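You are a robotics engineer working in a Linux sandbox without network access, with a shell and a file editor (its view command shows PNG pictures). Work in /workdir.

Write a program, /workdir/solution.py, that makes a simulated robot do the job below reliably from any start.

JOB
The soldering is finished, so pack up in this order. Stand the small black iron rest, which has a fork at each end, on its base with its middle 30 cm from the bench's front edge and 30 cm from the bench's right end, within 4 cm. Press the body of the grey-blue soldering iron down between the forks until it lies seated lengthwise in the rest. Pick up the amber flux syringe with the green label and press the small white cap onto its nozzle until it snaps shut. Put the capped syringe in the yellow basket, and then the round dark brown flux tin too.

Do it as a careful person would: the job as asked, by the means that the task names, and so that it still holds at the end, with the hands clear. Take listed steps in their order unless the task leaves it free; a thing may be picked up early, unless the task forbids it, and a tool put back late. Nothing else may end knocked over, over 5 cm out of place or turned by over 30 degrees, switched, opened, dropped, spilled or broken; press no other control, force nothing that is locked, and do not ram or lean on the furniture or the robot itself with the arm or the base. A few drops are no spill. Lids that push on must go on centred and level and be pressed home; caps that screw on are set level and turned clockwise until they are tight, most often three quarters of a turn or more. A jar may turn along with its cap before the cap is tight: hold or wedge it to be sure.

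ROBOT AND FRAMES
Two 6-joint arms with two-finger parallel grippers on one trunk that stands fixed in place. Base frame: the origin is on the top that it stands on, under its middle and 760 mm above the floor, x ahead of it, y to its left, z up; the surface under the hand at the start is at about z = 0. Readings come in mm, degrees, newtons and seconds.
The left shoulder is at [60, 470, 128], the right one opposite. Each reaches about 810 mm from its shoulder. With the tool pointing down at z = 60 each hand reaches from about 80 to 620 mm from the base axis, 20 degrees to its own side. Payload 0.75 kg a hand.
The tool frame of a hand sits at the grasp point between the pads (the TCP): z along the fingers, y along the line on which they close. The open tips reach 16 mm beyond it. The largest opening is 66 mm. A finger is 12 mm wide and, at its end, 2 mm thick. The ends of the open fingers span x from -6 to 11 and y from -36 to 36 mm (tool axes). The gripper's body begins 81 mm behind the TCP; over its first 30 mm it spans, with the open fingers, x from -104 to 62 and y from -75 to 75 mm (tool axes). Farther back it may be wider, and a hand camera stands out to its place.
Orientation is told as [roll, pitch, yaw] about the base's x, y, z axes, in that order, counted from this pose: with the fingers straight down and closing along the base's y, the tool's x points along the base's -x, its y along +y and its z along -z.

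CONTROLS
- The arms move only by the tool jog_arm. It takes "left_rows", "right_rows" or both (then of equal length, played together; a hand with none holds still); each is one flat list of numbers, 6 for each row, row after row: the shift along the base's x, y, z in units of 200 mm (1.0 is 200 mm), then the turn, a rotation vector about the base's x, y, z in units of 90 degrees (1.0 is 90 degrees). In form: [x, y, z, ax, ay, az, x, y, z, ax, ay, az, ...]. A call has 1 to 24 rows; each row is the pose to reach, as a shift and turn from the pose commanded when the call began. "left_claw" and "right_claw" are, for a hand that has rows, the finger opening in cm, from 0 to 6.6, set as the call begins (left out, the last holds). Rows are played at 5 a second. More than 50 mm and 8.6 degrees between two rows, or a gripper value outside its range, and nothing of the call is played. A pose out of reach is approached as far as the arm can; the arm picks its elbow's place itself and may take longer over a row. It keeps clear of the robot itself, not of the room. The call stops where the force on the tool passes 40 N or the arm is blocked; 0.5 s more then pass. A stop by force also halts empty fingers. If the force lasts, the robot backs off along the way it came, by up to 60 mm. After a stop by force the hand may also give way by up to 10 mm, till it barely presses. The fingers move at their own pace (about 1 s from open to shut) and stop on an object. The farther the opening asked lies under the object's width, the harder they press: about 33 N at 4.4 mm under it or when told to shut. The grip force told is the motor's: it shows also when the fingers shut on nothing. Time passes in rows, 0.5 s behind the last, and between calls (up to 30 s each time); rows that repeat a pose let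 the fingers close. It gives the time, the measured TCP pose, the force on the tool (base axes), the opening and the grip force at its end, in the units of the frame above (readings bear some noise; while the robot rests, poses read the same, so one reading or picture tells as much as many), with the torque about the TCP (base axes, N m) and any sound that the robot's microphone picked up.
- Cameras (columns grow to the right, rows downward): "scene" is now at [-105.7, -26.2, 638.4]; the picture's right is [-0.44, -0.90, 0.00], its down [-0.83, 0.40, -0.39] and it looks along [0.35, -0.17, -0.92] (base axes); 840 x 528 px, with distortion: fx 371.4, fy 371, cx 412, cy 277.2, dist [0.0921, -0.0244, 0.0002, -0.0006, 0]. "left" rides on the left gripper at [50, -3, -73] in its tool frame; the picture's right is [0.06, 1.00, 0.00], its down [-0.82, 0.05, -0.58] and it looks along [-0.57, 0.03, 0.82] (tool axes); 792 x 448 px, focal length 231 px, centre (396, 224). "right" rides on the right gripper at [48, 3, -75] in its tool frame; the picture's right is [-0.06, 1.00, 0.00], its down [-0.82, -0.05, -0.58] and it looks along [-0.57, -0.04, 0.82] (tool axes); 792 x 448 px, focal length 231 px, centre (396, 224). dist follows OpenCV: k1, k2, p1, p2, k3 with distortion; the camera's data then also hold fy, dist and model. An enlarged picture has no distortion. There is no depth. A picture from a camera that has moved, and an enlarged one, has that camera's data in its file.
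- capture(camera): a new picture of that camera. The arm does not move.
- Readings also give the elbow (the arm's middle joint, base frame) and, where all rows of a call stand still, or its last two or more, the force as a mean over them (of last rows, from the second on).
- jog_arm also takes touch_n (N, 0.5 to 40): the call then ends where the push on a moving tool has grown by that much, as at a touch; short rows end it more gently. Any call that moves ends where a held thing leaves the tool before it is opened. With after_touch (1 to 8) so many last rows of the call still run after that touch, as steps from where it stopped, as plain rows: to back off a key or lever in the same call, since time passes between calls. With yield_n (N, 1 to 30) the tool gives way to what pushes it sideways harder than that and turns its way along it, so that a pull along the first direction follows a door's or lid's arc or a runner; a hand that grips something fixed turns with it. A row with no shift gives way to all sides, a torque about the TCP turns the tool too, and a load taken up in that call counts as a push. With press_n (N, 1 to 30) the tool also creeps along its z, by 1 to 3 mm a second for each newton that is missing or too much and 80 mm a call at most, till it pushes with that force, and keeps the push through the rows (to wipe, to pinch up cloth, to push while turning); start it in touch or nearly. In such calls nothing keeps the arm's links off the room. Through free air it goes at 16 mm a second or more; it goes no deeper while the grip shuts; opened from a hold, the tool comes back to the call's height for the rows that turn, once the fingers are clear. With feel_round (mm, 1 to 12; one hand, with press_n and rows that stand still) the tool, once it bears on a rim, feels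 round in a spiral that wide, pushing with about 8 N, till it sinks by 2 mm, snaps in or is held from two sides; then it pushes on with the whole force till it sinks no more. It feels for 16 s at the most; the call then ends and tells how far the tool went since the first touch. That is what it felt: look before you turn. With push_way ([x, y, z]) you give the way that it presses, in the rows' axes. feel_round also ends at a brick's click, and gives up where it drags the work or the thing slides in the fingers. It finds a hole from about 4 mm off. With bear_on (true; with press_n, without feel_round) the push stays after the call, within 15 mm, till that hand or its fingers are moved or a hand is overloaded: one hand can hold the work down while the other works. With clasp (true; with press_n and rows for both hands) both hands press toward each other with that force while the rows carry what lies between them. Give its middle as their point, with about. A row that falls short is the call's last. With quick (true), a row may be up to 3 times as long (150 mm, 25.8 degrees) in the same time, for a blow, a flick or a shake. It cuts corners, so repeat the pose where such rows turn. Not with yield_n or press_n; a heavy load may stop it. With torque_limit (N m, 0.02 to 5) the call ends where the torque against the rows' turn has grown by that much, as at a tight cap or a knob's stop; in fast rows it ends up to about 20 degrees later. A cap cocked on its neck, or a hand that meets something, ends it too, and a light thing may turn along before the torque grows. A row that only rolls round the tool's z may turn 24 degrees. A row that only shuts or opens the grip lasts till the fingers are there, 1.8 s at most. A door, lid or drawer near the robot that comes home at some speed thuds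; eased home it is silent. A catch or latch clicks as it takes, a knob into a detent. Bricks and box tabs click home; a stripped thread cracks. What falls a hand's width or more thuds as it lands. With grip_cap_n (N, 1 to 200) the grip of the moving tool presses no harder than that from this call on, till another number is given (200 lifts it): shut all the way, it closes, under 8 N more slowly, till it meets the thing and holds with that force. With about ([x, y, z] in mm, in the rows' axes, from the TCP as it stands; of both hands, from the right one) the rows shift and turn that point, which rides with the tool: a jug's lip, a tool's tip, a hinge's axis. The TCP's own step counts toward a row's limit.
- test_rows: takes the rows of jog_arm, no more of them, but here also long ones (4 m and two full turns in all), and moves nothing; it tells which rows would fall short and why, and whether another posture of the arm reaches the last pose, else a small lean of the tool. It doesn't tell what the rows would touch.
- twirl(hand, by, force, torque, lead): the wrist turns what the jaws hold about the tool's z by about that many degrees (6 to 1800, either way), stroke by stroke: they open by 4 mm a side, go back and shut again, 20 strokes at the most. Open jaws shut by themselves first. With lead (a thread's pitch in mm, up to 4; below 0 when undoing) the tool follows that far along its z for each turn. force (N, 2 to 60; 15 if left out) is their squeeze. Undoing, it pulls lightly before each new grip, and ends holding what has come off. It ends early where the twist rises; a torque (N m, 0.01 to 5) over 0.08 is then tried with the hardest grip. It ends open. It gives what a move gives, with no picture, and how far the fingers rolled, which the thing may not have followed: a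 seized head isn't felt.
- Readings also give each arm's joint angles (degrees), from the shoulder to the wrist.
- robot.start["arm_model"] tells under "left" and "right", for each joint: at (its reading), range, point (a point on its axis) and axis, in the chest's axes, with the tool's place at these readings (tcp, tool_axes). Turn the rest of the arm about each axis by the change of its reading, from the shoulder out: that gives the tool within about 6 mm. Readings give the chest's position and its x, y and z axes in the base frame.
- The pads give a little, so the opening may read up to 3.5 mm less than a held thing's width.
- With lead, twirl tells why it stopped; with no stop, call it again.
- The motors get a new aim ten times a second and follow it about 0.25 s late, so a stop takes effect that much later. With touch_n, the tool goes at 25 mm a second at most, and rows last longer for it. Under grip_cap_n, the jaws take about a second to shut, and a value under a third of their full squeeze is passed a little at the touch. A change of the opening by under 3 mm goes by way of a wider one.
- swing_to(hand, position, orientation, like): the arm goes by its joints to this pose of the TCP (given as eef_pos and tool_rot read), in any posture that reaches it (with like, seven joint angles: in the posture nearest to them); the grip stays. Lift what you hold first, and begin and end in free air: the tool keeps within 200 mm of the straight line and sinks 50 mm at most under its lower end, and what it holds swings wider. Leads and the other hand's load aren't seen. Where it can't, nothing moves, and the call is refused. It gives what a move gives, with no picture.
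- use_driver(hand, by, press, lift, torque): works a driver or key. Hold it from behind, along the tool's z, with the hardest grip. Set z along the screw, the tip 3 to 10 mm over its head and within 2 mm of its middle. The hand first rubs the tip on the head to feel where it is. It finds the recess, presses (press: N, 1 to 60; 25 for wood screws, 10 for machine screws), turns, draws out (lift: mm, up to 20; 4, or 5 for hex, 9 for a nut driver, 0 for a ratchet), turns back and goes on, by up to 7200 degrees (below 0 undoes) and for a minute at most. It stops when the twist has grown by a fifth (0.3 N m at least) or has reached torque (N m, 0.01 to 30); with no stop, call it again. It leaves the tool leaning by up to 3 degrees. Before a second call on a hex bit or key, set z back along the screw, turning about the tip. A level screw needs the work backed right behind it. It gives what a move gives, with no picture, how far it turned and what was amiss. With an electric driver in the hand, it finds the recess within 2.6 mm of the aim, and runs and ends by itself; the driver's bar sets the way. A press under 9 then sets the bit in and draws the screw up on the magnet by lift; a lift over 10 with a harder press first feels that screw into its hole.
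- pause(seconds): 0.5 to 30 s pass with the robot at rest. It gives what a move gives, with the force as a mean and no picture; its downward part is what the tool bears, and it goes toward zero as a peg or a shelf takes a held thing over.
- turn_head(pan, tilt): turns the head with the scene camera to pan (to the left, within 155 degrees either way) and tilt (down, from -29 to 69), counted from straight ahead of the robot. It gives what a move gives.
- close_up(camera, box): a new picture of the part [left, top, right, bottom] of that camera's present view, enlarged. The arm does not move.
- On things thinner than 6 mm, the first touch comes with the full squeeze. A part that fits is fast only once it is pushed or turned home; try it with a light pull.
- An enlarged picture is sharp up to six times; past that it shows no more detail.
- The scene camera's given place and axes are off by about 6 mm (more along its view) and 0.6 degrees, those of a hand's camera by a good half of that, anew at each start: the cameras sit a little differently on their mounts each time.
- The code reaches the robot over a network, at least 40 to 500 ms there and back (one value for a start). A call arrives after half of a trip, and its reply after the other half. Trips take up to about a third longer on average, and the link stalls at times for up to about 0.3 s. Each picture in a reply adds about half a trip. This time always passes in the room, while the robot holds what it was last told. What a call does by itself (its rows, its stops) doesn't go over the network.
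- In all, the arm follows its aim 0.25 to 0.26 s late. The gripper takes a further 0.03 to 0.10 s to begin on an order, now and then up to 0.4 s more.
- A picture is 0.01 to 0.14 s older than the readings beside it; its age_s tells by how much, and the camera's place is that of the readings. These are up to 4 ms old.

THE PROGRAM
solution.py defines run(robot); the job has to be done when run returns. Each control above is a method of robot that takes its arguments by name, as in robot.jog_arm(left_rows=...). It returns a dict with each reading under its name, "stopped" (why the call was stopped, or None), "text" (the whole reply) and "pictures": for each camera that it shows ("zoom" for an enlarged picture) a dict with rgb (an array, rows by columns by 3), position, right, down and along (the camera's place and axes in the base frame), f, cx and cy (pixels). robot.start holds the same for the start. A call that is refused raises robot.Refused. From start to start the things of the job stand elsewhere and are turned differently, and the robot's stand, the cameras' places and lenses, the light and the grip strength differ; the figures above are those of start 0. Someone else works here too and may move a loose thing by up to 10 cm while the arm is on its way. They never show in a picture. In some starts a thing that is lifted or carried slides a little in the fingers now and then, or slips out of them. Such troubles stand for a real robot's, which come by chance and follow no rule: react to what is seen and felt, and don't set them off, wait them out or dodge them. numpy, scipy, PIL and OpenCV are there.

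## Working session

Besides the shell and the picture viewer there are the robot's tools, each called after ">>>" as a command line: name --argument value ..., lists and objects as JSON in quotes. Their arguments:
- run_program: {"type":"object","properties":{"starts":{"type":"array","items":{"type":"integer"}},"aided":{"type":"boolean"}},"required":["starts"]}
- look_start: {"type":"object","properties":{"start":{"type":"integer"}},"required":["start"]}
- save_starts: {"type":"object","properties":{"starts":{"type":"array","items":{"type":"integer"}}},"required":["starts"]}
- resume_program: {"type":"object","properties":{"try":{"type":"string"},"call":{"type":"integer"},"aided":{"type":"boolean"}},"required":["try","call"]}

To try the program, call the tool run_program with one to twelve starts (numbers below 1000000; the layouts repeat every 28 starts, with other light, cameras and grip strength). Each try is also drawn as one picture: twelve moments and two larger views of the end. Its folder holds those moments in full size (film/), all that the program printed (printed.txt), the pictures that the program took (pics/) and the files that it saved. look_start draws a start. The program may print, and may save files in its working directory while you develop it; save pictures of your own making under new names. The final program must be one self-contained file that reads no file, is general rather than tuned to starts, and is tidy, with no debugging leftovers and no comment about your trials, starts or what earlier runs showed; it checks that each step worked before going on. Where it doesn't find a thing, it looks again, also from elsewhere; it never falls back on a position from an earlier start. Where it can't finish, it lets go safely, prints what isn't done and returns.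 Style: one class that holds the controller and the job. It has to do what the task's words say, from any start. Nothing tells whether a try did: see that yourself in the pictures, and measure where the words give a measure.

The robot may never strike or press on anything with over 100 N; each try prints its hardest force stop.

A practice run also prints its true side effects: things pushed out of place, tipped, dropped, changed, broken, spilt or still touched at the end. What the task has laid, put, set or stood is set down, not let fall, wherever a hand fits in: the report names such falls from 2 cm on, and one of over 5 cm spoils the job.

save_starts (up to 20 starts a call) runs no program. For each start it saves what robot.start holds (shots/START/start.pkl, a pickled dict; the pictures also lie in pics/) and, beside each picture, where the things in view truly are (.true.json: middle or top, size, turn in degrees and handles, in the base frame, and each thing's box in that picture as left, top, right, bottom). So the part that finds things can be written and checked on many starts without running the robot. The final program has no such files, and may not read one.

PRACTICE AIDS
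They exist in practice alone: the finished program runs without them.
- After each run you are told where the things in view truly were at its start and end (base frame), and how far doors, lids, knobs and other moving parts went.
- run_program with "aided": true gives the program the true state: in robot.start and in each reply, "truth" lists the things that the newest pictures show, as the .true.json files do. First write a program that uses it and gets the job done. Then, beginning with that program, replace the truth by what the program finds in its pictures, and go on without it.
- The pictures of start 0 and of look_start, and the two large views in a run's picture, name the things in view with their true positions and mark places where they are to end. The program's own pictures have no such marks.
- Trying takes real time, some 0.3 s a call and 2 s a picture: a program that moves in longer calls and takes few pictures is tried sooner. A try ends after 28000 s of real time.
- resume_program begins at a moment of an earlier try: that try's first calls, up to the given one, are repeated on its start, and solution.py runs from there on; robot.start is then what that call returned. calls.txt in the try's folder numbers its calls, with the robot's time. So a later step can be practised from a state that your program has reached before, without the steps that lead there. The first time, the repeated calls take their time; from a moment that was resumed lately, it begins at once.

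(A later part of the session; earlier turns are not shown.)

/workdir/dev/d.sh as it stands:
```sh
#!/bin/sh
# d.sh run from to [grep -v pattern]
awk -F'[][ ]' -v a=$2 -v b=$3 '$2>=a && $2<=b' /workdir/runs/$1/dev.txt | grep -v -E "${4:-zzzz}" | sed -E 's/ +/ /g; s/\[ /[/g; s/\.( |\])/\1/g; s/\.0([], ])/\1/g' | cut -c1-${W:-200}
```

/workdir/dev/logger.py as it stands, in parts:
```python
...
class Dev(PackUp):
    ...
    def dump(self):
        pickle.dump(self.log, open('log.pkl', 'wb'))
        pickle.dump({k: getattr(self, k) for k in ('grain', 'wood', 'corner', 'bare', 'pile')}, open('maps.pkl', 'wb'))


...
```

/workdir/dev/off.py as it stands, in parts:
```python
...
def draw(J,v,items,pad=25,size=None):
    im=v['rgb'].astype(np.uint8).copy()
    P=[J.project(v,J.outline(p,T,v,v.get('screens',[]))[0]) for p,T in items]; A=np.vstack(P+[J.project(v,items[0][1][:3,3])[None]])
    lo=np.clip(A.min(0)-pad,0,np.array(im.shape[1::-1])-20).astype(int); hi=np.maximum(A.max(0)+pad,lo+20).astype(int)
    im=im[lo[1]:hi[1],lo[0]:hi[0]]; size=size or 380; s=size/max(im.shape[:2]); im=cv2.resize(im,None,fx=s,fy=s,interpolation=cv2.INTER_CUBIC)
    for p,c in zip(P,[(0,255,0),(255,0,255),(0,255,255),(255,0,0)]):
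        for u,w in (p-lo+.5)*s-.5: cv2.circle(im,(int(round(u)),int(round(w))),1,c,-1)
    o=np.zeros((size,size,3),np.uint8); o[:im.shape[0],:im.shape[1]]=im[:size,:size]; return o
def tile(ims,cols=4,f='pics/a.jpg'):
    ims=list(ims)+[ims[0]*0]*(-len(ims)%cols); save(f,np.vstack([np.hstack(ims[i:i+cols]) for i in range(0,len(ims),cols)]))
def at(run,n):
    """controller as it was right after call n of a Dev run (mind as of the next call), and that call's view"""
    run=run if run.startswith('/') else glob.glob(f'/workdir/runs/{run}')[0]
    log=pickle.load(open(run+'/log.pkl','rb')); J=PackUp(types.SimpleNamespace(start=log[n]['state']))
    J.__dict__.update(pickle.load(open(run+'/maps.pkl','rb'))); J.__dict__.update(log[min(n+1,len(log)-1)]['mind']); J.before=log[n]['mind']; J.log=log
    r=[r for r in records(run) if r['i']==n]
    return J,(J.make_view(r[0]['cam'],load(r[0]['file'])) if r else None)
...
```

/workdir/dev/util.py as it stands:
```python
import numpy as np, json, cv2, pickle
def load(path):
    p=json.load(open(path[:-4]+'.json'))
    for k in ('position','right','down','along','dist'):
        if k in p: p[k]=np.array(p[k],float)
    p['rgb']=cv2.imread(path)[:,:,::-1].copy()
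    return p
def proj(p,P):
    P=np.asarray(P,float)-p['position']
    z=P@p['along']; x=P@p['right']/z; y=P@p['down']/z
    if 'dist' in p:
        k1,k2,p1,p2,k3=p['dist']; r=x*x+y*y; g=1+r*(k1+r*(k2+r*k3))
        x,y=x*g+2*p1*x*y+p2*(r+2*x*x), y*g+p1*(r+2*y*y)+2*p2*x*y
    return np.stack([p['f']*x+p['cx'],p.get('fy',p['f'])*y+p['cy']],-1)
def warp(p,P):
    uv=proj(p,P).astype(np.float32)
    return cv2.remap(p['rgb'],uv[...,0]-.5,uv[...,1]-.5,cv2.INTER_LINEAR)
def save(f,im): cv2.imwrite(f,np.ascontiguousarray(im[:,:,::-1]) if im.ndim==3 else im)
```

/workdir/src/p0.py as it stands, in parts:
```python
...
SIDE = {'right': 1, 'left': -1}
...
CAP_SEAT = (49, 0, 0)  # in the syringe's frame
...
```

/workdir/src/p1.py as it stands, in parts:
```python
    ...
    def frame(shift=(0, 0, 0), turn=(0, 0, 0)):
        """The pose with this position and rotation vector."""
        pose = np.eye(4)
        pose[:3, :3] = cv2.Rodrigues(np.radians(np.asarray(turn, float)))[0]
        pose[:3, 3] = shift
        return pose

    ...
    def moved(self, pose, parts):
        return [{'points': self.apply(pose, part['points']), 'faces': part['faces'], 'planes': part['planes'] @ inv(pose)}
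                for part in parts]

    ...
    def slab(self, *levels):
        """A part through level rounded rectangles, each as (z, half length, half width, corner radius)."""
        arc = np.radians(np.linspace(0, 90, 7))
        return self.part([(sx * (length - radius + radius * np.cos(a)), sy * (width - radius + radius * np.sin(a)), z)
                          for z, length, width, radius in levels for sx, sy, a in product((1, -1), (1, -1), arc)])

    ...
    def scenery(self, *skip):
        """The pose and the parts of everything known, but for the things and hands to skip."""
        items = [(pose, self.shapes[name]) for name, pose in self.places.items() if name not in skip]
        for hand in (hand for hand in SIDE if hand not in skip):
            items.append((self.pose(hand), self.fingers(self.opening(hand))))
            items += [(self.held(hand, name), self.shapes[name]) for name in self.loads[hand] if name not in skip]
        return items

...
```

View /workdir/pics/a.jpg

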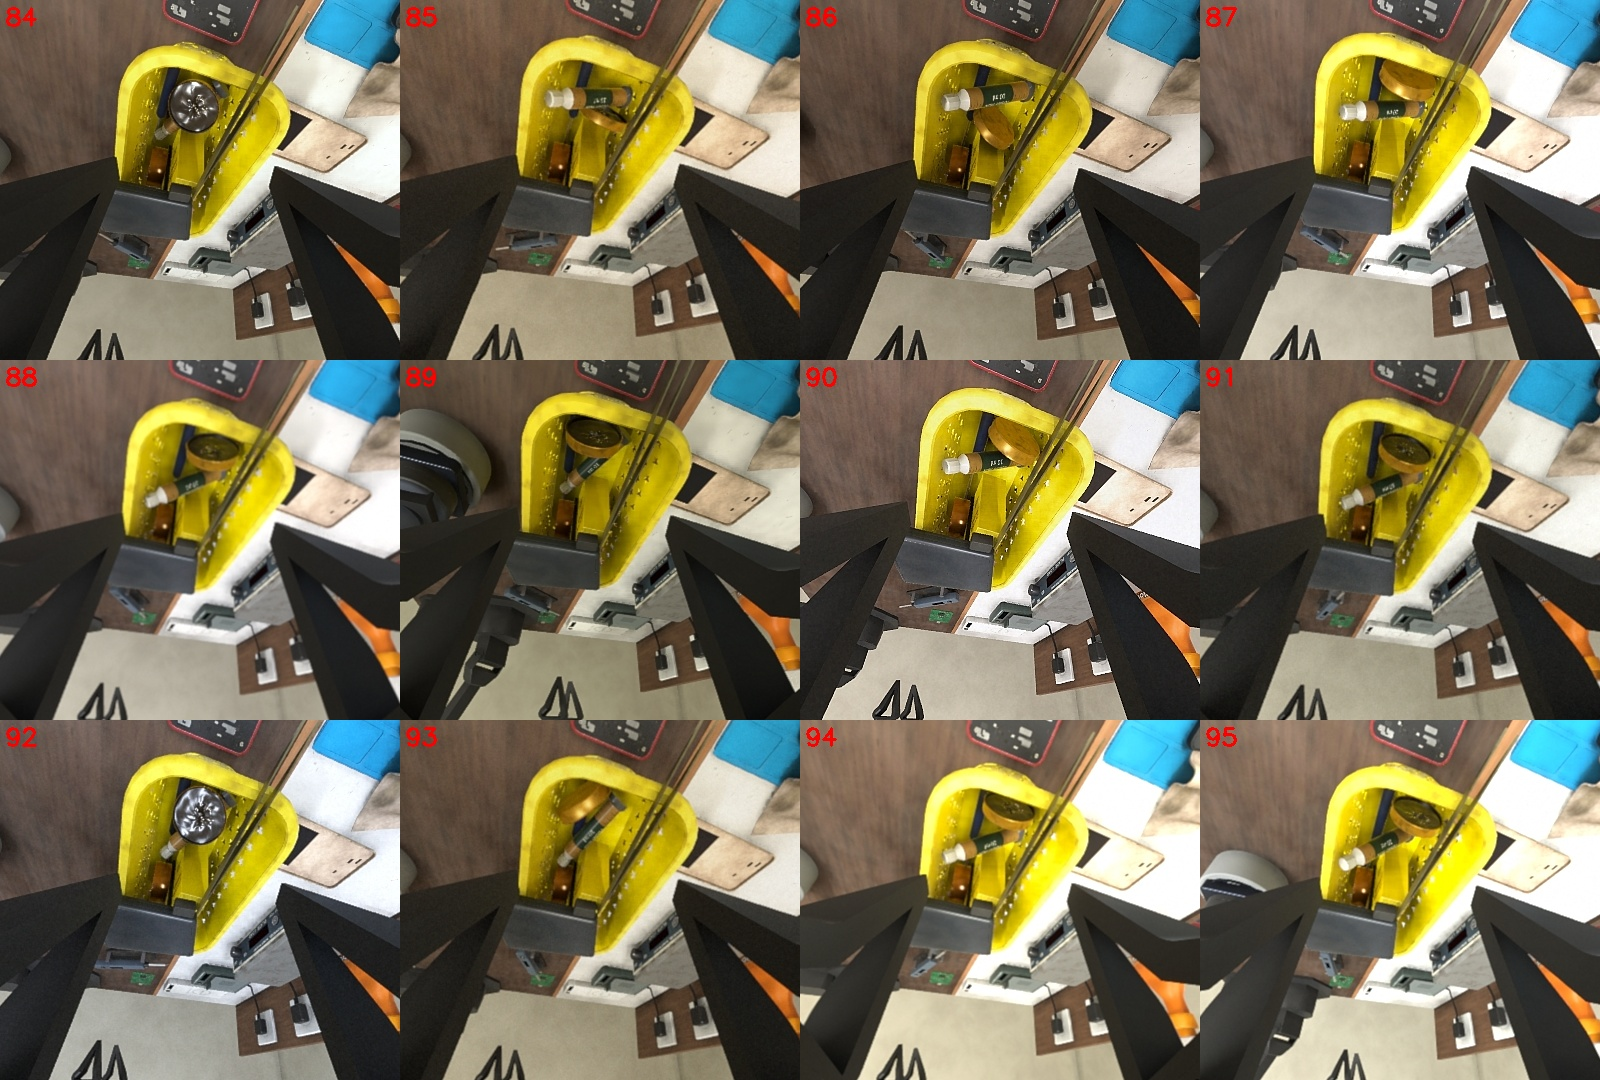

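```bash
cd /workdir && for s in 87 89 91; do echo "== $s"; n=$(grep "deepest syringe" runs/029_start$s/dev.txt | head -1 | sed -E 's/\[([0-9]+) .*/\1/'); W=150 dev/d.sh 029_start$s $n 999 'confirm|yellow|230 360|claw left 66|rpy.180 20 105'; done
```

```text
== 87
[137 t259] travel right [230 -360 178.2] rpy[-180 0 -147] q [33 -29 124 0 85 -0] left [0.2 0.4 0.4 -0.2 -0.1 -0.4]
[137 t259] deepest syringe 317 30 [247.6 179.4 65.5] rpy[180 -10 165] [270.3 173.1 55.7]
[140 t286] travel left [181.7 179.5 179.5] rpy[180 -10 165] q [62 -3 100 7 90 46] left [-0.4 -0.2 1.4 -0.2 -0.3 0 ]
[141 t286] fit load syringe q (18, 0.63, 0.68, 0.53) at [204 175 169] moved [-0.7 0.2 1 0.5 -1.2 -0.1]
[141 t286] fit place basket q (0.67,) at [275 119 -1] moved [1 -0.5 -1.5 -0 0.4 -0.2]
[141 t286] deepest syringe 32 30 [247.6 165 71 ] rpy[-168 -20 180] [268.6 163.9 58.5]
[142 t292] travel left [182.9 165.4 185 ] rpy[-168 -20 180] q [53 -6 105 23 84 51] left [-0.2 -0.4 0.9 -0 0.2 -0.1]
[143 t294] slide left [9.5 -0.4 -16.2] left [-0.2 0.3 0.2 -0.4 -0.4 -0.2] F [0.9, -2.1, 6.5] 
[144 t297] slide left [32.1 0.1 -56.8] left [1 -0.3 -0.6 0.4 0.1 -0.1] F [0.4, -1.6, 6.8] 
[145 t299] slide left [23.6 -0.5 -40.5] left [-0.2 0.5 1 0.3 -0.2 0 ] F [-8.4, 7.5, 0.1] 
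[146 t302] claw left 23 -> 22.7 0 at [247.7 164.1 70.2]
[147 t306] slide left [-64.8 1.3 114.8] left [-0.6 1.3 -1.5 0.2 0.1 0.2] F [1.3, -0.1, -8.3] 
[149 t312] travel left [230 360 178.2] rpy[180 0 147] q [33 -29 124 -0 85 -0] left [1.6 -0.2 0.2 -0.1 -0.9 -0 ]
[152 t316] travel left [254.7 228.8 182.5] rpy[180 20 105] q [44 -21 119 11 65 -34] left [0.5 -0.5 1.3 0.3 -0.8 -0.2]
[153 t316] stowed syringe [270.2 160.6 38.5] rpy[1.2 -38.3 171.9]
[154 t326] travel left [230 360 178.2] rpy[180 0 147] q [33 -29 124 -0 85 -0] left [-0.1 -0.4 -1.7 -0.4 0.5 0.5]
[155 t328] claw right 66 -> 66 0.1 at [229.9 -360.1 176.1]
[157 t336] travel right [114.2 -43.3 46.2] rpy[180 0 15] q [83 20 95 -0 65 -112] left [-2.1 -1 -1.1 0.7 -0.9 0.2]
[158 t336] TROUBLE the tin is not where it was
[158 t336] fit place tin q (43, 0.08, 0.49, 0.48) at [114 -43 5] moved [0 0 0 0 0 0]
[159 t344] slide right [-2.9 -1.6 -0.8] left [0.8 1.1 1.5 0.6 -0.2 -0.2] F [3.2, 16.9, -1.8] 
[160 t345] slide left [1.4 -2.4 -0.7] left [0 0.6 0.4 -0.2 -0.4 0 ] F [-7.4, 3.3, -4.5] 
[162 t353] travel right [230 -360 178.2] rpy[-180 0 -147] q [33 -29 124 0 85 -0] left [1.7 1.3 -0.4 1.6 -0.8 -0.1]
[164 t353] fit spot True basket q (4, 0.65, 0.65, 0.65) at [274 120 0]
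[178 t370] fit spot True tin q (4, 0.74, 0.86, 0.86) at [112 30 5]
[179 t373] claw right 66 -> 66 0 at [226.5 -363 178.2]
[183 t388] travel right [112.1 30.1 46.2] rpy[180 0 -30] q [84 33 72 0 74 -66] left [-0.1 1 -0.2 -0.2 0.3 -0.1]
[184 t388] fit place tin q (0.75,) at [113 31 3] moved [0.6 0.4 -1.8 0.1 0.1 0 ]
[185 t391] slide right [0.5 1.7 -22.6] left [1.3 0.1 1 0.3 -0 -0.1] F [-0.7, 2.6, 5.4] 
[186 t391] fit place tin q (0.72,) at [111 30 3] moved [-1.5 -0.5 -0.1 -0.1 -0.1 -0 ]
[187 t394] slide right [0 -0.1 -20.8] left [-1.4 0.6 -0.9 -0.2 0.2 -0.2] F [0.7, 1.8, 5.4] 
[188 t396] slide right [-1.4 0.6 -0.9] left [0.2 -0.1 -0.6 0 0.2 -0.3] F [-0.7, -10.1, 3] 
[189 t398] claw right 0 -> 50.8 31.9 at [111 30.7 2 ]
[190 t400] slide right [0 0 22] left [0.3 -1 0.2 0.3 -0.2 0.1] F [-0.4, 0.9, -8.8] 
[191 t400] fit load tin q (18, 0.84, 0.86, 0.84) at [111 32 25] moved [-0.1 0.4 -0.2 -0.3 0.3 -0.5]
[193 t407] claw left 30 -> 29.9 0.1 at [232.4 357.5 178.7]
[196 t415] travel right [40 180 40] rpy[-180 44.8 -60 ] q [84 42 71 44 37 -64] left [0.4 0.3 0.9 0.2 -0.3 0.1]
[200 t428] travel left [19.8 214.5 80.8] rpy[135.1 0.8 30.3] q [134 -22 152 -59 52 23] left [0.2 0.1 0.9 -0 -0.3 0.2]
[201 t428] fit load tin q (18, 0.85, 0.85, 0.84) at [39 178 35] moved [-0.5 0.6 0.7 -0.2 1.8 1.9]
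[203 t433] slide left [15.4 -28 -35 ] left [1 -1 1.6 -0.2 0.2 0 ] F [0.4, 6, 3.8] 
[204 t434] slide left [1 -1 1.6] left [-0.5 0.2 0 -0.1 -0.1 -0.1] F [-2.8, -1.4, -8] 
[205 t436] claw left 0 -> 9.2 31.9 at [34.7 184.8 45.7]
[206 t438] claw right 66 -> 66 0 at [39 177.8 32.6]
[207 t440] slide right [15.9 -27.2 32.2] left [1 0.9 2.1 0.5 -0.1 0 ] F [1.6, 19.4, -5.3] 
[210 t450] travel right [230 -360 178.2] rpy[-180 0 -147] q [33 -29 124 0 85 -0] left [-0.8 1.2 -4.2 0.6 -0.2 -0.1]
[210 t450] deepest tin 317 15 [264 191.5 52.3] rpy[180 -10 15] [266.2 192.1 39.5]
[212 t468] travel left [233.5 191.5 166.3] rpy[180 -10 15] q [65 -7 107 -10 78 -98] left [0.7 1.8 -1.2 0.1 -1 -0.3]
[213 t468] fit load tin q (18, 0.71, 0.75, 0.74) at [237 191 155] moved [1.9 -0.2 0.6 3.5 -2.1 0.4]
[213 t468] fit place basket q (0.62,) at [274 118 -1] moved [0.3 -1.4 -0.6 -0.6 0.3 -0.6]
[213 t468] deepest tin 32 15 [262.8 190.9 52.9] rpy[180 -10 15] [266.9 191.3 40.8]
[214 t473] travel left [232.9 192.5 166.9] rpy[180 -10 15] q [65 -7 107 -10 78 -98] left [-1.2 1.2 -1.2 0.1 0.5 0.2]
[215 t475] slide left [3.3 1 -18.3] left [0.7 -1.3 1.2 -0.1 -0.3 -0.2] F [-0.8, -2, 7.2] 
[216 t478] slide left [15.7 -2.1 -55.8] left [1.5 -0.2 0 -0.1 -0.1 -0 ] F [0.8, -2.2, 6] 
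[217 t480] slide left [11.9 -0.7 -39.9] left [-0.5 -0 -2.8 0.4 0.4 0.1] F [-0.4, -2, 9.9] 
[218 t482] slide left [-0.5 -0 -2.8] left [-1.4 0.7 -2.6 0.3 0.1 -0.1] F [-4.5, 8.5, 7.1] 
[219 t484] slide left [-1.4 0.7 -2.6] left [-2 1 -2.2 0.5 0.2 -0 ] F [-0.4, 1.4, 15.9] 
[220 t486] slide left [-2 1 -2.2] left [-1.6 1.5 -2.1 0.3 0.6 0.4] F [3.6, -1.8, 19.4] 
[221 t487] claw left 16 -> 15.6 0 at [260.9 193.3 46.7]
[222 t491] slide left [-28.1 -0.9 120.2] left [3.3 -0.9 6 -0.8 -0.9 0.3] F [-0.3, 0.3, -8] 
[225 t501] travel left [230 360 178.2] rpy[180 0 147] q [33 -29 124 -0 85 -0] left [0.1 -0.2 -0.6 -1.4 -0.9 0.1]
[228 t505] travel left [254.2 228.1 183.4] rpy[180 20 105] q [45 -21 119 11 65 -34] left [-0.3 0.4 1.8 0.5 -0.7 -0.6]
[230 t509] travel left [230 360 178.2] rpy[180 0 147] q [33 -29 124 -0 85 -0] left [0 -1.8 -2.6 -0.5 0.3 0.7]
[231 t511] slide right [1.2 3.5 -5 ] left [0.8 0.1 0.8 0.1 0 0.1] F [0.3, -2.1, 5.6] 
[232 t513] slide left [0.2 -2 -2.4] left [0.1 -0.2 1.1 -0.1 -0.4 0.3] F [-0.6, -0.9, 5.4] 
[234 t513] fit spot True basket q (4, 0.63, 0.64, 0.64) at [271 122 0]
[246 t528] fit spot False tin q (4, 0.27, 0.27, 0.27)
[250 t534] cpu 122.933042934
== 89
[327 t621] travel right [230 -360 178.2] rpy[-180 0 -147] q [33 -29 124 0 85 -0] left [-1.4 0 0.8 0.2 -0.2 -0 ]
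[327 t621] deepest syringe 308 -30 [148 51.4 71.9] rpy[-168 -10 -150] [165.4 58 57.4]
[331 t656] travel left [82.2 51.1 185.9] rpy[-168 -10 -150] q [85 1 96 4 69 115] left [-1.4 -0.6 0.4 -0.1 0.2 -0.3]
[332 t656] fit load syringe q (18, 0.63, 0.63, 0.55) at [103 59 174] moved [-0.1 0.3 2.4 1.8 -2.1 0.9]
[332 t656] fit place basket q (0.49,) at [168 24 0] moved [-0.8 2.2 0.2 0.2 0 -3.4]
[332 t656] deepest syringe 23 -30 [147.3 62.6 72.1] rpy[-168 -10 -150] [164.5 69.6 59.9]
[333 t661] travel left [81.6 65.8 186.1] rpy[-168 -10 -150] q [84 -2 99 4 68 114] left [1.1 1.3 -0.5 0.1 -0.2 -0.2]
[334 t663] slide left [11 0.8 -17.6] left [0.9 -1.6 0.1 0 -0.1 0.2] F [-2.3, 6.2, -1] 
[335 t666] slide left [33.8 -3.2 -56.9] left [1 -0.4 -1.5 0.1 0 -0.2] F [-0.7, -0.5, 6.3] 
[336 t669] slide left [24 -1.5 -41.4] left [-0.5 0.4 0.2 0 -0.4 0.1] F [-1.8, -0.9, 6.2] 
[337 t670] claw left 22 -> 22.4 0 at [147.9 62.2 71.5]
[338 t675] slide left [-66.4 3.6 114.7] left [-1.2 0.6 -0.1 -0.4 0.5 0.5] F [0.2, -2.6, -7.3] 
[340 t681] travel left [230 360 178.2] rpy[180 0 147] q [33 -29 124 -0 85 -0] left [1.4 -2.3 -0.6 -0.2 -1.3 -0.4]
[343 t686] travel left [148.1 133.6 184.2] rpy[180 20 105] q [75 -15 114 -0 62 0] left [-1.1 2.2 0.8 0.2 0.3 -0 ]
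[344 t686] stowed syringe [175.6 54.4 19.7] rpy[-0.6 -6.9 -125.1]
[345 t696] travel left [230 360 178.2] rpy[180 0 147] q [33 -29 124 -0 85 -0] left [1.6 -1.1 -0.7 0.1 -0.7 0.3]
[346 t697] claw right 66 -> 66 0 at [234.2 -358.7 178.8]
[350 t711] travel right [-92.1 -104.3 46.2] rpy[180 0 -0] q [113 14 104 0 62 -67] left [-1.7 -0.2 -0.5 -0.4 0.2 0 ]
[351 t711] fit place tin q (0.72,) at [-92 -104 5] moved [0.6 0.3 0.4 0 0.1 0 ]
[352 t714] slide right [-1.7 -0.1 -22.9] left [-0.2 1.4 -0.1 0.3 0.1 -0 ] F [0.4, 3.2, 5.4] 
[353 t714] fit place tin q (0.7,) at [-91 -104 6] moved [0.3 -0 0.1 0 0.1 -0 ]
[354 t717] slide right [0.2 1.2 -22 ] left [1 0.5 0.4 -0.2 -0.1 0 ] F [-1.3, 2.4, 6.1] 
[355 t718] claw right 0 -> 51.8 30.6 at [-93.2 -105.1 0.2]
[356 t721] slide right [0 0 22] left [-0.1 -0.9 -0.6 0 0 0.1] F [-0.5, -1.3, -7.5] 
[357 t721] fit load tin q (18, 0.84, 0.84, 0.83) at [-93 -103 27] moved [-1.5 -0.3 -0.7 0.4 -4 -0.3]
[359 t726] claw left 30 -> 30 0.1 at [226.6 363 179.2]
[360 t730] travel right [-60 -120 70] rpy[180 -42.8 20.1] q [131 18 106 -40 78 -52] left [0.6 0.4 1.3 0.4 -0 -0.1]
[362 t737] travel left [-26.5 -106.9 114.9] rpy[-137 -0 110.5] q [84 39 61 44 73 4] left [-2.3 2.3 -0.3 0.7 0.8 -1.2]
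[363 t737] fit load tin q (18, 0.84, 0.85, 0.75) at [-63 -122 73] moved [0.1 -0.4 0.4 1.1 -0.4 1.7]
[365 t742] slide left [-29.5 -10.3 -31.9] left [0.6 -0.8 -1.5 0.2 -0.1 0.1] F [0.5, 12.7, 1.7] 
[366 t744] slide left [0.6 -0.8 -1.5] left [-0.2 -1.2 2.4 -0.3 -0.2 0.1] F [-0.9, 20.5, 0.6] 
[368 t747] claw left 0 -> 9.2 31 at [-54.8 -116.4 81 ]
[369 t749] claw right 66 -> 65.7 0.1 at [-59.3 -121.9 68.2]
[370 t751] slide right [-28.9 -10.2 33 ] left [1 -0.7 -2 -0.2 -0.3 -0.1] F [1.4, 0.2, -7] 
[375 t769] travel right [230 -360 178.2] rpy[-180 0 -147] q [33 -29 124 0 85 -0] left [-1.8 -1 1.4 -0.3 0.3 0.4]
[375 t769] deepest tin 311 -15 [162.7 97.9 51.6] rpy[180 -10 15] [164.8 98.5 38.8]
[379 t796] travel left [132.2 99.2 165.6] rpy[180 -10 15] q [85 5 93 -10 84 -79] left [-0 -0.9 -0.6 -0.1 0.2 0.3]
[380 t796] fit load tin q (18, 0.63, 0.66, 0.66) at [134 101 155] moved [-2 0.8 0.8 0.8 2.6 0.4]
[380 t796] fit place basket q (0.72,) at [165 22 2] moved [-3 -2 1.4 -0.2 -0.1 3.3]
[380 t796] deepest tin 32 -15 [155.7 89.6 51.3] rpy[180 -10 0] [156.2 90.9 39.3]
[381 t801] travel left [125 89.5 165.3] rpy[180 -10 0] q [86 5 94 -10 81 -92] left [-0.9 0.8 -2.2 0.1 -0 -0.1]
[382 t803] slide left [3.7 0.9 -19.3] left [1.6 0.6 1.7 0.1 -0.2 0.1] F [-1, -0.7, 5.3] 
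[383 t806] slide left [17 0.6 -55.3] left [-0.3 -0.9 -0.3 -0 -0 -0.1] F [-1, -0.4, 6.4] 
[384 t809] slide left [10.5 -0.9 -40.2] left [-0.4 0.4 -3 0.2 0.2 0 ] F [-1.6, -1.4, 11.8] 
[385 t811] slide left [-0.4 0.4 -3 ] left [-2.9 1.4 -2.6 0.7 0.4 -0 ] F [1.8, -5.1, 14.4] 
[386 t812] slide left [-2.9 1.4 -2.6] left [-1.9 1.5 -2.4 0.4 0.1 -0.1] F [1.9, 10.4, 8] 
[387 t814] slide left [-1.9 1.5 -2.4] left [-0.7 1.5 -2.1 0.4 -0 -0.3] F [2.6, 1.8, 13.7] 
[388 t816] claw left 16 -> 15.8 0 at [152.1 90.9 45.2]
[389 t820] slide left [-27.1 -1.4 120.1] left [3.7 -0.3 6.9 -0.9 -0.7 -0.2] F [0.9, -3.2, -7.4] 
[392 t829] travel left [230 360 178.2] rpy[180 0 147] q [33 -29 124 -0 85 -0] left [-0.2 -1.1 0.1 -1.2 -1.1 -0.2]
[395 t834] travel left [145.1 131.6 185.5] rpy[180 20 105] q [76 -15 113 -0 62 1] left [-0.7 -0.2 0.3 0.3 0.7 0.1]
[397 t838] travel left [230 360 178.2] rpy[180 0 147] q [33 -29 124 -0 85 -0] left [1 0.1 0.1 0.1 -0.6 0 ]
[398 t840] slide right [-4.1 -2.4 0.6] left [-0.1 1.1 -1.1 0 0.1 0.2] F [9, 3.5, 2.8] 
[399 t842] slide left [1.3 -0.2 0.3] left [0.3 -1.1 0.6 -0.3 -0.1 0 ] F [8, -3.5, 1.5] 
[401 t842] fit spot True basket q (4, 0.61, 0.61, 0.61) at [160 25 0]
[416 t862] cpu 220.797572957
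== 91
[159 t309] travel right [230 -360 178.2] rpy[-180 0 -147] q [33 -29 124 0 85 -0] left [-1.1 0.2 0.1 0.2 0.1 -0.2]
[159 t309] deepest syringe 317 30 [246.5 149.4 72 ] rpy[-168 -20 -165] [267.2 152.4 58.1]
[161 t329] travel left [180.7 149.3 186 ] rpy[-168 -20 -165] q [55 -8 107 23 77 67] left [-1.1 -0.1 0.4 -0.1 -0.9 -0.5]
[162 t329] fit load syringe q (18, 0.63, 0.65, 0.57) at [201 153 171] moved [-1.7 -0.3 -0.6 -0.4 0.8 0.2]
[162 t329] fit place basket q (0.54,) at [276 121 0] moved [1.9 -0.6 0 -0.1 -0 1.7]
[162 t329] deepest syringe 18 30 [247.6 150.1 71.7] rpy[-168 -20 -165] [266.5 152.8 57.3]
[163 t334] travel left [181.8 148.2 185.7] rpy[-168 -20 -165] q [55 -7 107 23 77 67] left [0.4 -0.2 -0.9 0 0.2 0.1]
[164 t337] slide left [10.3 0.1 -18 ] left [1.7 -0.1 -2.6 0 0.1 -0.1] F [-0.1, -2, 5.7] 
[165 t339] slide left [1.7 -0.1 -2.6] left [-0.9 0.2 0.3 -0.1 0.1 -0 ] F [0.2, -0.6, 5.7] 
[166 t342] slide left [32 1.2 -56.7] left [0.9 -0.4 0.8 0.2 -0.1 0.2] F [1.1, -2.1, 6.4] 
[167 t345] slide left [24 0.2 -39.1] left [-1.4 0.6 0.1 0.3 0.1 -0.1] F [0.2, 0.2, 4.3] 
[168 t347] claw left 23 -> 22.6 0 at [248.7 149.3 71.6]
[169 t352] slide left [-66.9 -1.1 114.1] left [-0.2 -0.5 0.8 -0.9 0 0.1] F [0.5, -0.1, -8.2] 
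[171 t357] travel left [230 360 178.2] rpy[180 0 147] q [33 -29 124 -0 85 -0] left [1.3 -0.4 -0.2 0.3 -1.5 0.1]
[174 t361] travel left [256.1 230.9 184 ] rpy[180 20 105] q [44 -21 119 11 65 -34] left [0.7 0.3 0.9 0.2 -0.4 -0 ]
[175 t361] stowed syringe [272.1 145.1 38.2] rpy[-0.7 -35.5 -165 ]
[176 t372] travel left [230 360 178.2] rpy[180 0 147] q [33 -29 124 -0 85 -0] left [-2.1 0.2 -2 -0.5 0.2 0.8]
[177 t374] claw right 66 -> 66 0.1 at [230.2 -360.6 176.1]
[178 t379] travel right [53.6 -95.1 46.2] rpy[180 0 -90] q [91 11 108 0 61 1] left [-1.6 0.1 0.9 -0.3 0.2 -0.1]
[179 t379] fit place tin q (0.76,) at [52 -96 3] moved [-1.2 -1.1 -1.7 0 0.1 0 ]
[180 t382] slide right [-3.7 -0.6 -21.2] left [0.9 0.7 0.7 0.4 -0.3 -0 ] F [-0.9, -1.1, 4.4] 
[181 t382] fit place tin q (0.81,) at [53 -94 2] moved [0.7 2 -1 0.1 -0 -0 ]
[182 t386] slide right [1.7 2.3 -21.2] left [0 0.3 0.7 -0.2 0.1 0.1] F [-0.7, 4.2, 5] 
[183 t387] claw right 0 -> 51.7 30.1 at [53.3 -94.8 0.3]
[184 t390] slide right [0 0 22] left [-0.5 -1 -1.5 0.2 0.1 0.1] F [1.3, -0.9, -9.6] 
[185 t390] fit load tin q (18, 0.83, 0.85, 0.85) at [54 -93 26] moved [0.3 -0 0.3 0.6 -0.3 0.2]
[187 t395] claw left 30 -> 30.4 0.1 at [230.2 361.9 179.6]
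[191 t408] travel right [40 -145 40] rpy[-180 -45.2 40 ] q [122 3 138 -63 52 -52] left [-0.3 -0.3 -0.3 0.2 0.1 -0.2]
[194 t418] travel left [70.1 -119.3 82.5] rpy[-134.7 0.1 130.3] q [75 36 73 49 58 3] left [0.1 0.4 -1.4 0.2 -0.1 -0 ]
[195 t418] fit load tin q (18, 0.86, 0.87, 0.79) at [39 -143 44] moved [-0.2 -0 0.9 0.2 -1.3 -0.6]
[197 t423] slide left [-22.3 -17.2 -30.2] left [-2.6 0.1 0.8 0 0.1 -0.1] F [-1, 11.7, 3.1] 
[198 t425] slide left [-2.6 0.1 0.8] left [1.1 -1.6 1.1 -0.5 -0.1 0.2] F [-2.7, 10.8, -1.6] 
[199 t427] slide left [1.1 -1.6 1.1] left [0.3 -0.5 0.6 -0.2 0.2 0.2] F [2.8, -10.8, -1.8] 
[200 t428] claw left 0 -> 8.8 30.5 at [44.7 -137.2 54.8]
[201 t430] claw right 66 -> 65.8 0.1 at [41.3 -141 42.2]
[202 t433] slide right [-25 -20.4 31.4] left [0.2 0.4 0.4 -0.5 0.2 0.5] F [2, -0.3, -8.5] 
[206 t448] travel right [230 -360 178.2] rpy[-180 0 -147] q [33 -29 124 0 85 -0] left [-0.4 -1 1.9 -0.1 0 -0 ]
[206 t448] deepest tin 316 15 [265.2 190.6 47.8] rpy[180 -10 0] [267.5 190.6 35 ]
[210 t477] travel left [234.7 189.9 161.8] rpy[180 -10 0] q [64 -8 110 -9 75 -113] left [-0.7 -0.2 0.2 0.3 0.3 0.2]
[211 t477] fit load tin q (18, 0.74, 0.75, 0.73) at [240 191 149] moved [1.5 1.7 0.6 1.3 0.1 1 ]
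[211 t477] fit place basket q (0.51,) at [276 121 -0] moved [-0.5 -0.3 -0.1 -0.1 -0 -1.2]
[211 t477] deepest tin 32 15 [264.5 180.6 46.7] rpy[180 -10 15] [267.7 183.2 34.4]
[212 t482] travel left [233.8 180.6 160.7] rpy[180 -10 15] q [66 -5 106 -10 77 -97] left [0.8 -0.9 -0.7 -0.4 0 0.1]
[213 t484] slide left [5.4 -0.9 -17.8] left [1.2 2.3 0.2 0.4 0.1 -0.1] F [-0.5, -1.9, 7.1] 
[214 t486] slide left [1.2 2.3 0.2] left [-0 -1.4 0.8 -0.4 -0.2 -0.1] F [0.1, -3.2, 2.7] 
[215 t489] slide left [15.3 -1.4 -56.2] left [-0.4 -0.5 0 -0.2 -0.1 0 ] F [0.9, -2.4, 6] 
[216 t492] slide left [10.3 -0.5 -39.9] left [-3 0.3 -5 0.5 0.9 0.4] F [1.2, -3.3, 14.3] 
[217 t494] slide left [-3 0.3 -5 ] left [-2.4 -0 -4.4 0.6 0.6 0.1] F [2, 1.7, 17.8] 
[218 t496] slide left [-2.4 -0 -4.4] left [-1.1 0.8 -4.2 0.6 0.2 -0.3] F [-1.8, 11.1, 17] 
[220 t499] claw left 16 -> 15.9 0 at [262.1 179.8 45.1]
[221 t503] slide left [-28.3 0.9 115.6] left [3.8 -3 13.6 -2 -1.7 -0.3] F [1.5, 0.1, -8.7] 
[224 t513] travel left [230 360 178.2] rpy[180 0 147] q [33 -29 124 -0 85 -0] left [1.5 -0.2 -1.3 -1.4 -0.7 0.2]
[227 t517] travel left [255.6 230.6 183.9] rpy[180 20 105] q [44 -21 119 11 65 -34] left [-0.4 -0.4 1.9 -0 -0.6 -0.5]
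[229 t521] travel left [230 360 178.2] rpy[180 0 147] q [33 -29 124 -0 85 -0] left [-0.4 -2.4 -1.8 -0.5 0.1 0.6]
[230 t523] slide right [-2.7 -2.8 0.3] left [-0.2 2.3 -0.3 0 0.4 -0 ] F [8.7, 6.3, 3.7] 
[231 t525] slide left [-0.1 -2.6 -1.5] left [0.6 2.8 0.4 0.3 0.3 -0 ] F [1.9, -1.1, 5.3] 
[233 t525] fit spot True basket q (4, 0.58, 0.58, 0.58) at [271 124 0]
[248 t548] cpu 122.574812926
```

```bash
cd /workdir && n=$(grep "passed its limit" runs/029_start89/dev.txt | head -1 | sed -E 's/\[([0-9]+) .*/\1/'); W=170 dev/d.sh 029_start89 $((n-32)) $((n+4)) 'zzz'
```

```text
[162 t298] travel right [-53 -270.8 34.1] rpy[156.6 2.3 82 ] q [133 1 130 -14 70 -123] left [0.4 -0.6 0.4 0.3 -0.5 0.8]
[163 t298] fit load iron90 q (18, 0.8, 0.81, 0.8) at [-60 -319 35] moved [-0.2 -0 1.3 -3.1 2.6 -1.3]
[164 t302] slide right [-1.8 -0.4 -12.1] left [-1.1 0.2 0.6 0.3 0.2 -0.1] F [-1.7, 2.1, 4.4] 
[165 t304] slide right [-1.1 0.2 -8.4] left [-0.6 0.1 -0.8 -0 0.3 -0.6] F [-1.4, 2.5, 5.8] 
[168 t310] claw right 33 -> 33 0 at [-54.6 -271.1 12.8]
[169 t312] slide right [0 0 45] left [0.9 -0.3 -0 -0.3 -0.3 -0 ] F [1.9, 0.2, -9.1] 
[170 t312] fit place iron90 q (0.6,) at [-59 -320 8] moved [0.9 0.8 -0.8 0.1 0.1 1.2]
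[172 t323] travel right [230 -360 178.2] rpy[-180 0 -147] q [33 -29 124 0 85 -0] left [1.2 -0.8 0.9 0.6 -0.9 -0.1]
[173 t324] claw right 33 -> 33 0.1 at [229 -359.1 177.7]
[174 t329] travel right [-57.9 -310.9 47.2] rpy[-179.8 0.4 -95.5] q [126 -21 144 -0 56 42] left [-1.6 2.7 -0.3 0.4 0.9 0.2]
[175 t329] fit place iron90 q (0.77,) at [-62 -319 8] moved [-2.8 0.9 0.1 -0.1 -0.1 -1.1]
[176 t332] slide right [-3.6 3.2 -23 ] left [-0.4 0.2 0.6 0.1 -0 -0.4] F [-1.3, 0.1, 6.8] 
[177 t332] fit place iron90 q (0.77,) at [-61 -319 8] moved [0.2 -0.4 0.4 -0.1 -0.1 0.1]
[178 t335] slide right [-0.2 0.4 -21.3] left [-0.5 -0.5 -0.9 -0.5 -0.1 0.3] F [-0.1, 1.6, 8.3] 
[179 t336] slide right [-0.5 -0.5 -0.9] left [-0.5 -0.4 0.3 -0.1 0.1 0.4] F [6.7, -5.7, -1.3] 
[180 t338] claw right 0 -> 19.1 30.8 at [-60.5 -309.9 2.2]
[181 t341] slide right [0 0 22] left [-0.6 -0.3 1.6 0.2 0.2 -0.1] F [-2.1, -0.6, -11.4] 
[182 t341] fit load iron90 q (18, 0.71, 0.73, 0.66) at [-62 -318 29] moved [-1 1.1 0.5 -1 -2.1 0 ]
[186 t351] travel right [128.9 -318 50.3] rpy[177.5 0.6 144.9] q [66 -31 151 -1 58 102] left [1.8 2.2 0.3 1.3 0.8 -0.3]
[187 t351] fit load iron90 q (18, 0.7, 0.72, 0.63) at [115 -312 60] moved [-5.5 3 4.1 1.6 -1.6 -0.2]
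[187 t351] fit place rest q (0.62,) at [140 -324 -1] moved [0.2 0.2 -0.9 -0 0.2 -0.1]
[188 t355] slide right [7.2 -0.1 -16.8] left [0.5 -0.7 -0 -0.4 -0.3 0.6] F [-1.7, 1.6, 6.2] 
[189 t355] fit load iron90 q (18, 0.77, 0.8, 0.77) at [121 -310 45] moved [-1.1 1.5 1.7 0.4 0.1 -0.1]
[189 t355] fit place rest q (0.78,) at [139 -324 -0] moved [-0.4 0.4 0.7 -0 0.1 0 ]
[190 t359] slide right [2 -2.4 -5.7] left [0.1 -0.6 -0.9 0.2 -0.1 0 ] F [-0.8, 0.8, 6.9] 
[191 t361] slide right [0.1 -0.6 -0.9] left [-1.2 0.3 0.3 -0 0.1 -0.3] F [2.6, 9.5, -1] 
[192 t362] slide right [-1.2 0.3 0.3] left [0.4 -0.7 -0.3 -0.4 -0.2 0.2] F [2, 7.4, -6.8] 
[193 t364] jog_arm TEXT ['stopped in row 7 (right hand): the force on the tool passed its limit at 40 N (the readings are from after the stop); the commanded pose is now 
[193 t364] TROUBLE the right arm was stopped in row 7 (right hand): the force on the tool passed its limit at 40 N (the readings are from after the stop); the commanded p
[194 t367] slide right [-6.9 1.8 29.3] left [0 1.4 2.5 0.8 -0.3 -0 ] F [1.8, 0.7, -10.9] 
[196 t372] travel right [180.2 -276.5 21.2] rpy[-179.6 0.6 159.9] q [58 -11 142 -1 49 79] left [0.7 0.9 -0.3 -0.3 -0 0.1]
[197 t372] fit load iron90 q (18, 0.75, 0.76, 0.76) at [163 -271 35] moved [-0.9 0.2 0.5 0.7 1 -0.1]
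```

```bash
cd /workdir && cat > dev/t71.py <<'E'
from off import *
rows=[]
for r in sorted(glob.glob('runs/02[3-9]_start*')):
    try: log=pickle.load(open(r+'/log.pkl','rb'))
    except Exception: continue
    for i,l in enumerate(log[:-3]):
        for h in SIDE:
            if l['kw'].get(h+'_claw')==0 and 'iron' in log[i+1]['mind']['loads'][h] and 'iron' not in l['mind']['loads'][h]:
                t=[t for t in (log[i+2]['truth'] or []) if t['name']=='cordless soldering iron']
                rows.append((log[i+2]['state'][h+'_width'],l['state'][h+'_width'],t[0]['tilt'] if t else -1,log[i+1]['mind'].get('rolls',{}).get('iron',-1)))
print(sorted(rows))
E
python dev/t71.py; for s in 84 85 86 87 88 89 90 91 92 93 94 95; do echo "$s $(grep "basket q" runs/029_start$s/dev.txt | sed -E 's/.*fit (spot|place).* q \((.*, )?([0-9.]+),?\) at \[ *([-0-9]+)\. +([-0-9]+)\..*/\1 \3 (\4,\5)/' | tr '\n' ';')"; done
```

```text
[(16.1, 16.1, 90, -1), (16.1, 16.1, 90, -1), (16.1, 16.1, 90, -1), (16.1, 16.1, 90, -1), (16.2, 16.2, 49, -1), (16.2, 16.2, 90, -1), (16.2, 16.2, 92, -1), (16.2, 16.2, 93, -1), (16.4, 16.4, 88, -1), (16.4, 16.6, 1, -1), (16.5, 21.0, 113, -1), (18.9, 18.9, 123, -1), (19.0, 19.0, -1, -1), (19.0, 19.0, -1, 0), (19.0, 19.0, 0, -1), (19.0, 19.0, 0, -1), (19.0, 19.0, 0, -1), (19.0, 19.0, 0, -1), (19.0, 19.0, 0, -1), (19.0, 19.0, 0, -1), (19.0, 19.0, 0, 0), (19.0, 19.0, 1, -1), (19.0, 19.0, 1, -1), (19.0, 22.4, 17, 0), (19.1, 19.1, -1, -1), (19.1, 19.1, -1, -1), (19.1, 19.1, -1, -1), (19.1, 19.1, -1, -1), (19.1, 19.1, -1, -1), (19.1, 19.1, -1, 0), (19.1, 19.1, -1, 0), (19.1, 19.1, -1, 0), (19.1, 19.1, -1, 0), (19.1, 19.1, -1, 0), (19.1, 19.1, -1, 0), (19.1, 19.1, -1, 90), (19.1, 19.1, -1, 90), (19.1, 19.1, 0, -1), (19.1, 19.1, 0, -1), (19.1, 19.1, 0, -1), (19.1,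 19.1, 0, -1), (19.1, 19.1, 1, -1), (19.1, 19.1, 150, -1), (19.1, 19.1, 179, -1), (19.1, 19.4, -1, -1), (19.1, 21.1, 11, -1), (19.2, 19.2, -1, -1), (19.2, 19.2, -1, -1), (19.2, 19.2, -1, -1), (19.2, 19.2, -1, 0), (19.2, 19.2, -1, 0), (19.2, 19.2, -1, 0), (19.2, 19.2, -1, 0), (19.2, 19.2, -1, 0), (19.2, 19.2, -1, 0), (19.2, 19.2, 0, -1), (19.2, 19.2, 0, -1), (19.2, 19.2, 0, -1), (19.2, 19.2, 0, -1), (19.2, 19.2, 0, -1), (19.2, 19.2, 0, -1), (19.2, 19.2, 0, -1), (19.2, 19.2, 0, -1), (19.2, 19.2, 0, -1), (19.2, 19.2, 0, -1), (19.2, 19.2, 0, -1), (19.2, 19.2, 0, -1), (19.2, 19.2, 0, 0), (19.2, 19.2, 0, 0), (19.2, 19.2, 0, 0), (19.2, 19.2, 0, 0), (19.2, 19.2, 0, 0), (19.2, 19.2, 0, 0), (19.2, 19.2, 1, -1), (19.2, 19.2, 1, 0), (19.2, 19.2, 1, 0), (19.2, 19.2, 10, -1), (19.2, 19.2, 10, -1), (19.2, 19.2, 31, -1), (19.2, 19.2, 175, -1), (19.2, 19.2, 179, -1), (19.2, 19.2, 179, -1), (19.2, 19.4, 0, 0), (19.3, 19.3, -1, -1), (19.3, 19.3, -1, -1), (19.3, 19.3, 0, -1), (19.3, 19.3, 0, -1), (19.3, 19.3, 0, -1), (19.3, 19.3, 0, -1), (19.3, 19.3, 0, -1), (19.3, 19.3, 0, -1), (19.3, 19.3, 0, -1), (19.3, 19.3, 0, -1), (19.3, 19.3, 1, -1), (19.3, 19.3, 1, -1), (19.3, 19.3, 9, -1), (19.3, 19.3, 10, -1), (19.4, 19.4, -1, -1), (19.4, 19.4, -1, -1), (19.4, 19.4, 0, -1), (19.4, 19.4, 0, -1), (19.4, 19.4, 10, 0), (19.4, 19.4, 12, 0), (19.4, 20.6, -1, 0), (19.5, 19.5, -1, -1), (19.7, 22.3, 12, -1), (20.1, 20.5, -1, 90), (20.1, 21.8, -1, 0), (20.2, 23.2, 13, -1), (20.2, 24.2, 18, -1), (30.4, 23.3, 0, -1)]
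84 spot 0.67 (273,119);place 0.51 (274,120);place 0.66 (275,120);spot 0.66 (273,120);
85 spot 0.61 (275,120);place 0.54 (275,119);place 0.5 (276,120);spot 0.59 (275,120);
86 spot 0.62 (273,72);spot 0.62 (273,72);place 0.54 (273,70);place 0.57 (275,71);spot 0.64 (273,72);
87 spot 0.65 (274,119);place 0.67 (275,119);spot 0.65 (274,120);place 0.62 (274,118);spot 0.64 (271,122);
88 spot 0.63 (275,120);spot 0.61 (275,120);place 0.51 (275,121);place 0.61 (275,122);spot 0.63 (275,120);
89 spot 0.6 (174,21);spot 0.59 (169,21);spot 0.61 (168,22);spot 0.6 (169,22);spot 0.61 (169,21);place 0.49 (168,24);place 0.72 (165,22);spot 0.61 (160,25);
90 spot 0.64 (275,119);place 0.62 (275,116);place 0.56 (275,119);spot 0.65 (274,120);
91 spot 0.61 (274,121);spot 0.6 (274,121);place 0.54 (276,121);place 0.51 (276,121);spot 0.58 (271,124);
92 spot 0.63 (275,69);spot 0.6 (275,69);spot 0.6 (275,69);place 0.55 (276,70);place 0.72 (277,69);spot 0.59 (275,68);
93 spot 0.64 (275,122);place 0.53 (274,119);place 0.83 (275,120);spot 0.6 (273,119);
94 spot 0.61 (273,120);place 0.45 (273,120);place 0.67 (276,121);spot 0.63 (273,122);
95 spot 0.64 (175,122);place 0.51 (175,121);place 0.74 (174,120);spot 0.66 (169,121);
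```

```bash
cd /workdir && cat > dev/t72.py <<'E'
from off import *
import re
def off(s):
    m=s%28
    return (0,-50) if m in (2,8,14,15,16,23,24) else (-50,-50) if m in (20,26) else (-100,0) if m==11 else (-100,-100) if m in (5,17) else (0,0)
D=[]
for r in sorted(glob.glob('runs/029_start*')+glob.glob('runs/025_start*')+['runs/028_start33','runs/028_start39','runs/028_start48']):
    s=int(r.split('start')[1]); true=np.add((275,120),off(s))
    L=[l for l in open(r+'/dev.txt') if 'basket q' in l]
    ns=[int(l[1:].split()[0]) for l in L if 'spot' in l][:-1][:2]+[int(l[1:].split()[0]) for l in L if 'place' in l][:2 if s!=89 else 1]
    for n in ns:
        J,v=at(r.split('/')[1],n)
        if v is None: continue
        if J.capped: J.shapes['syringe'][5:]=J.moved(J.frame(CAP_SEAT,(0,90,0)),J.shapes['cap'])
        v['rgb']=v['rgb'].astype(np.uint8)
        D.append(dict(s=s,n=n,view=v,true=true,screens=J.scenery('basket'),est=J.places['basket']))
pickle.dump(D,open('dev/basket.pkl','wb')); print(len(D))
E
python dev/t72.py; cat > dev/t73.py <<'E'
from off import *
J,_=at('029_start89',332)
D=pickle.load(open('dev/basket.pkl','rb'))
ims=[]
B=J.shapes['basket']+[J.slab((94,111,57,30),(94.1,111,57,30))]
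for d in [d for d in D if d['s']==89][1:]+[d for d in D if d['s']==94][:2]:
    v=dict(d['view'],screens=d['screens']); ims.append(draw(J,v,[(B,J.frame((*d['true'],0),(0,0,-90)))],size=700))
tile(ims,2)
E
python dev/t73.py
```

```text
96
```

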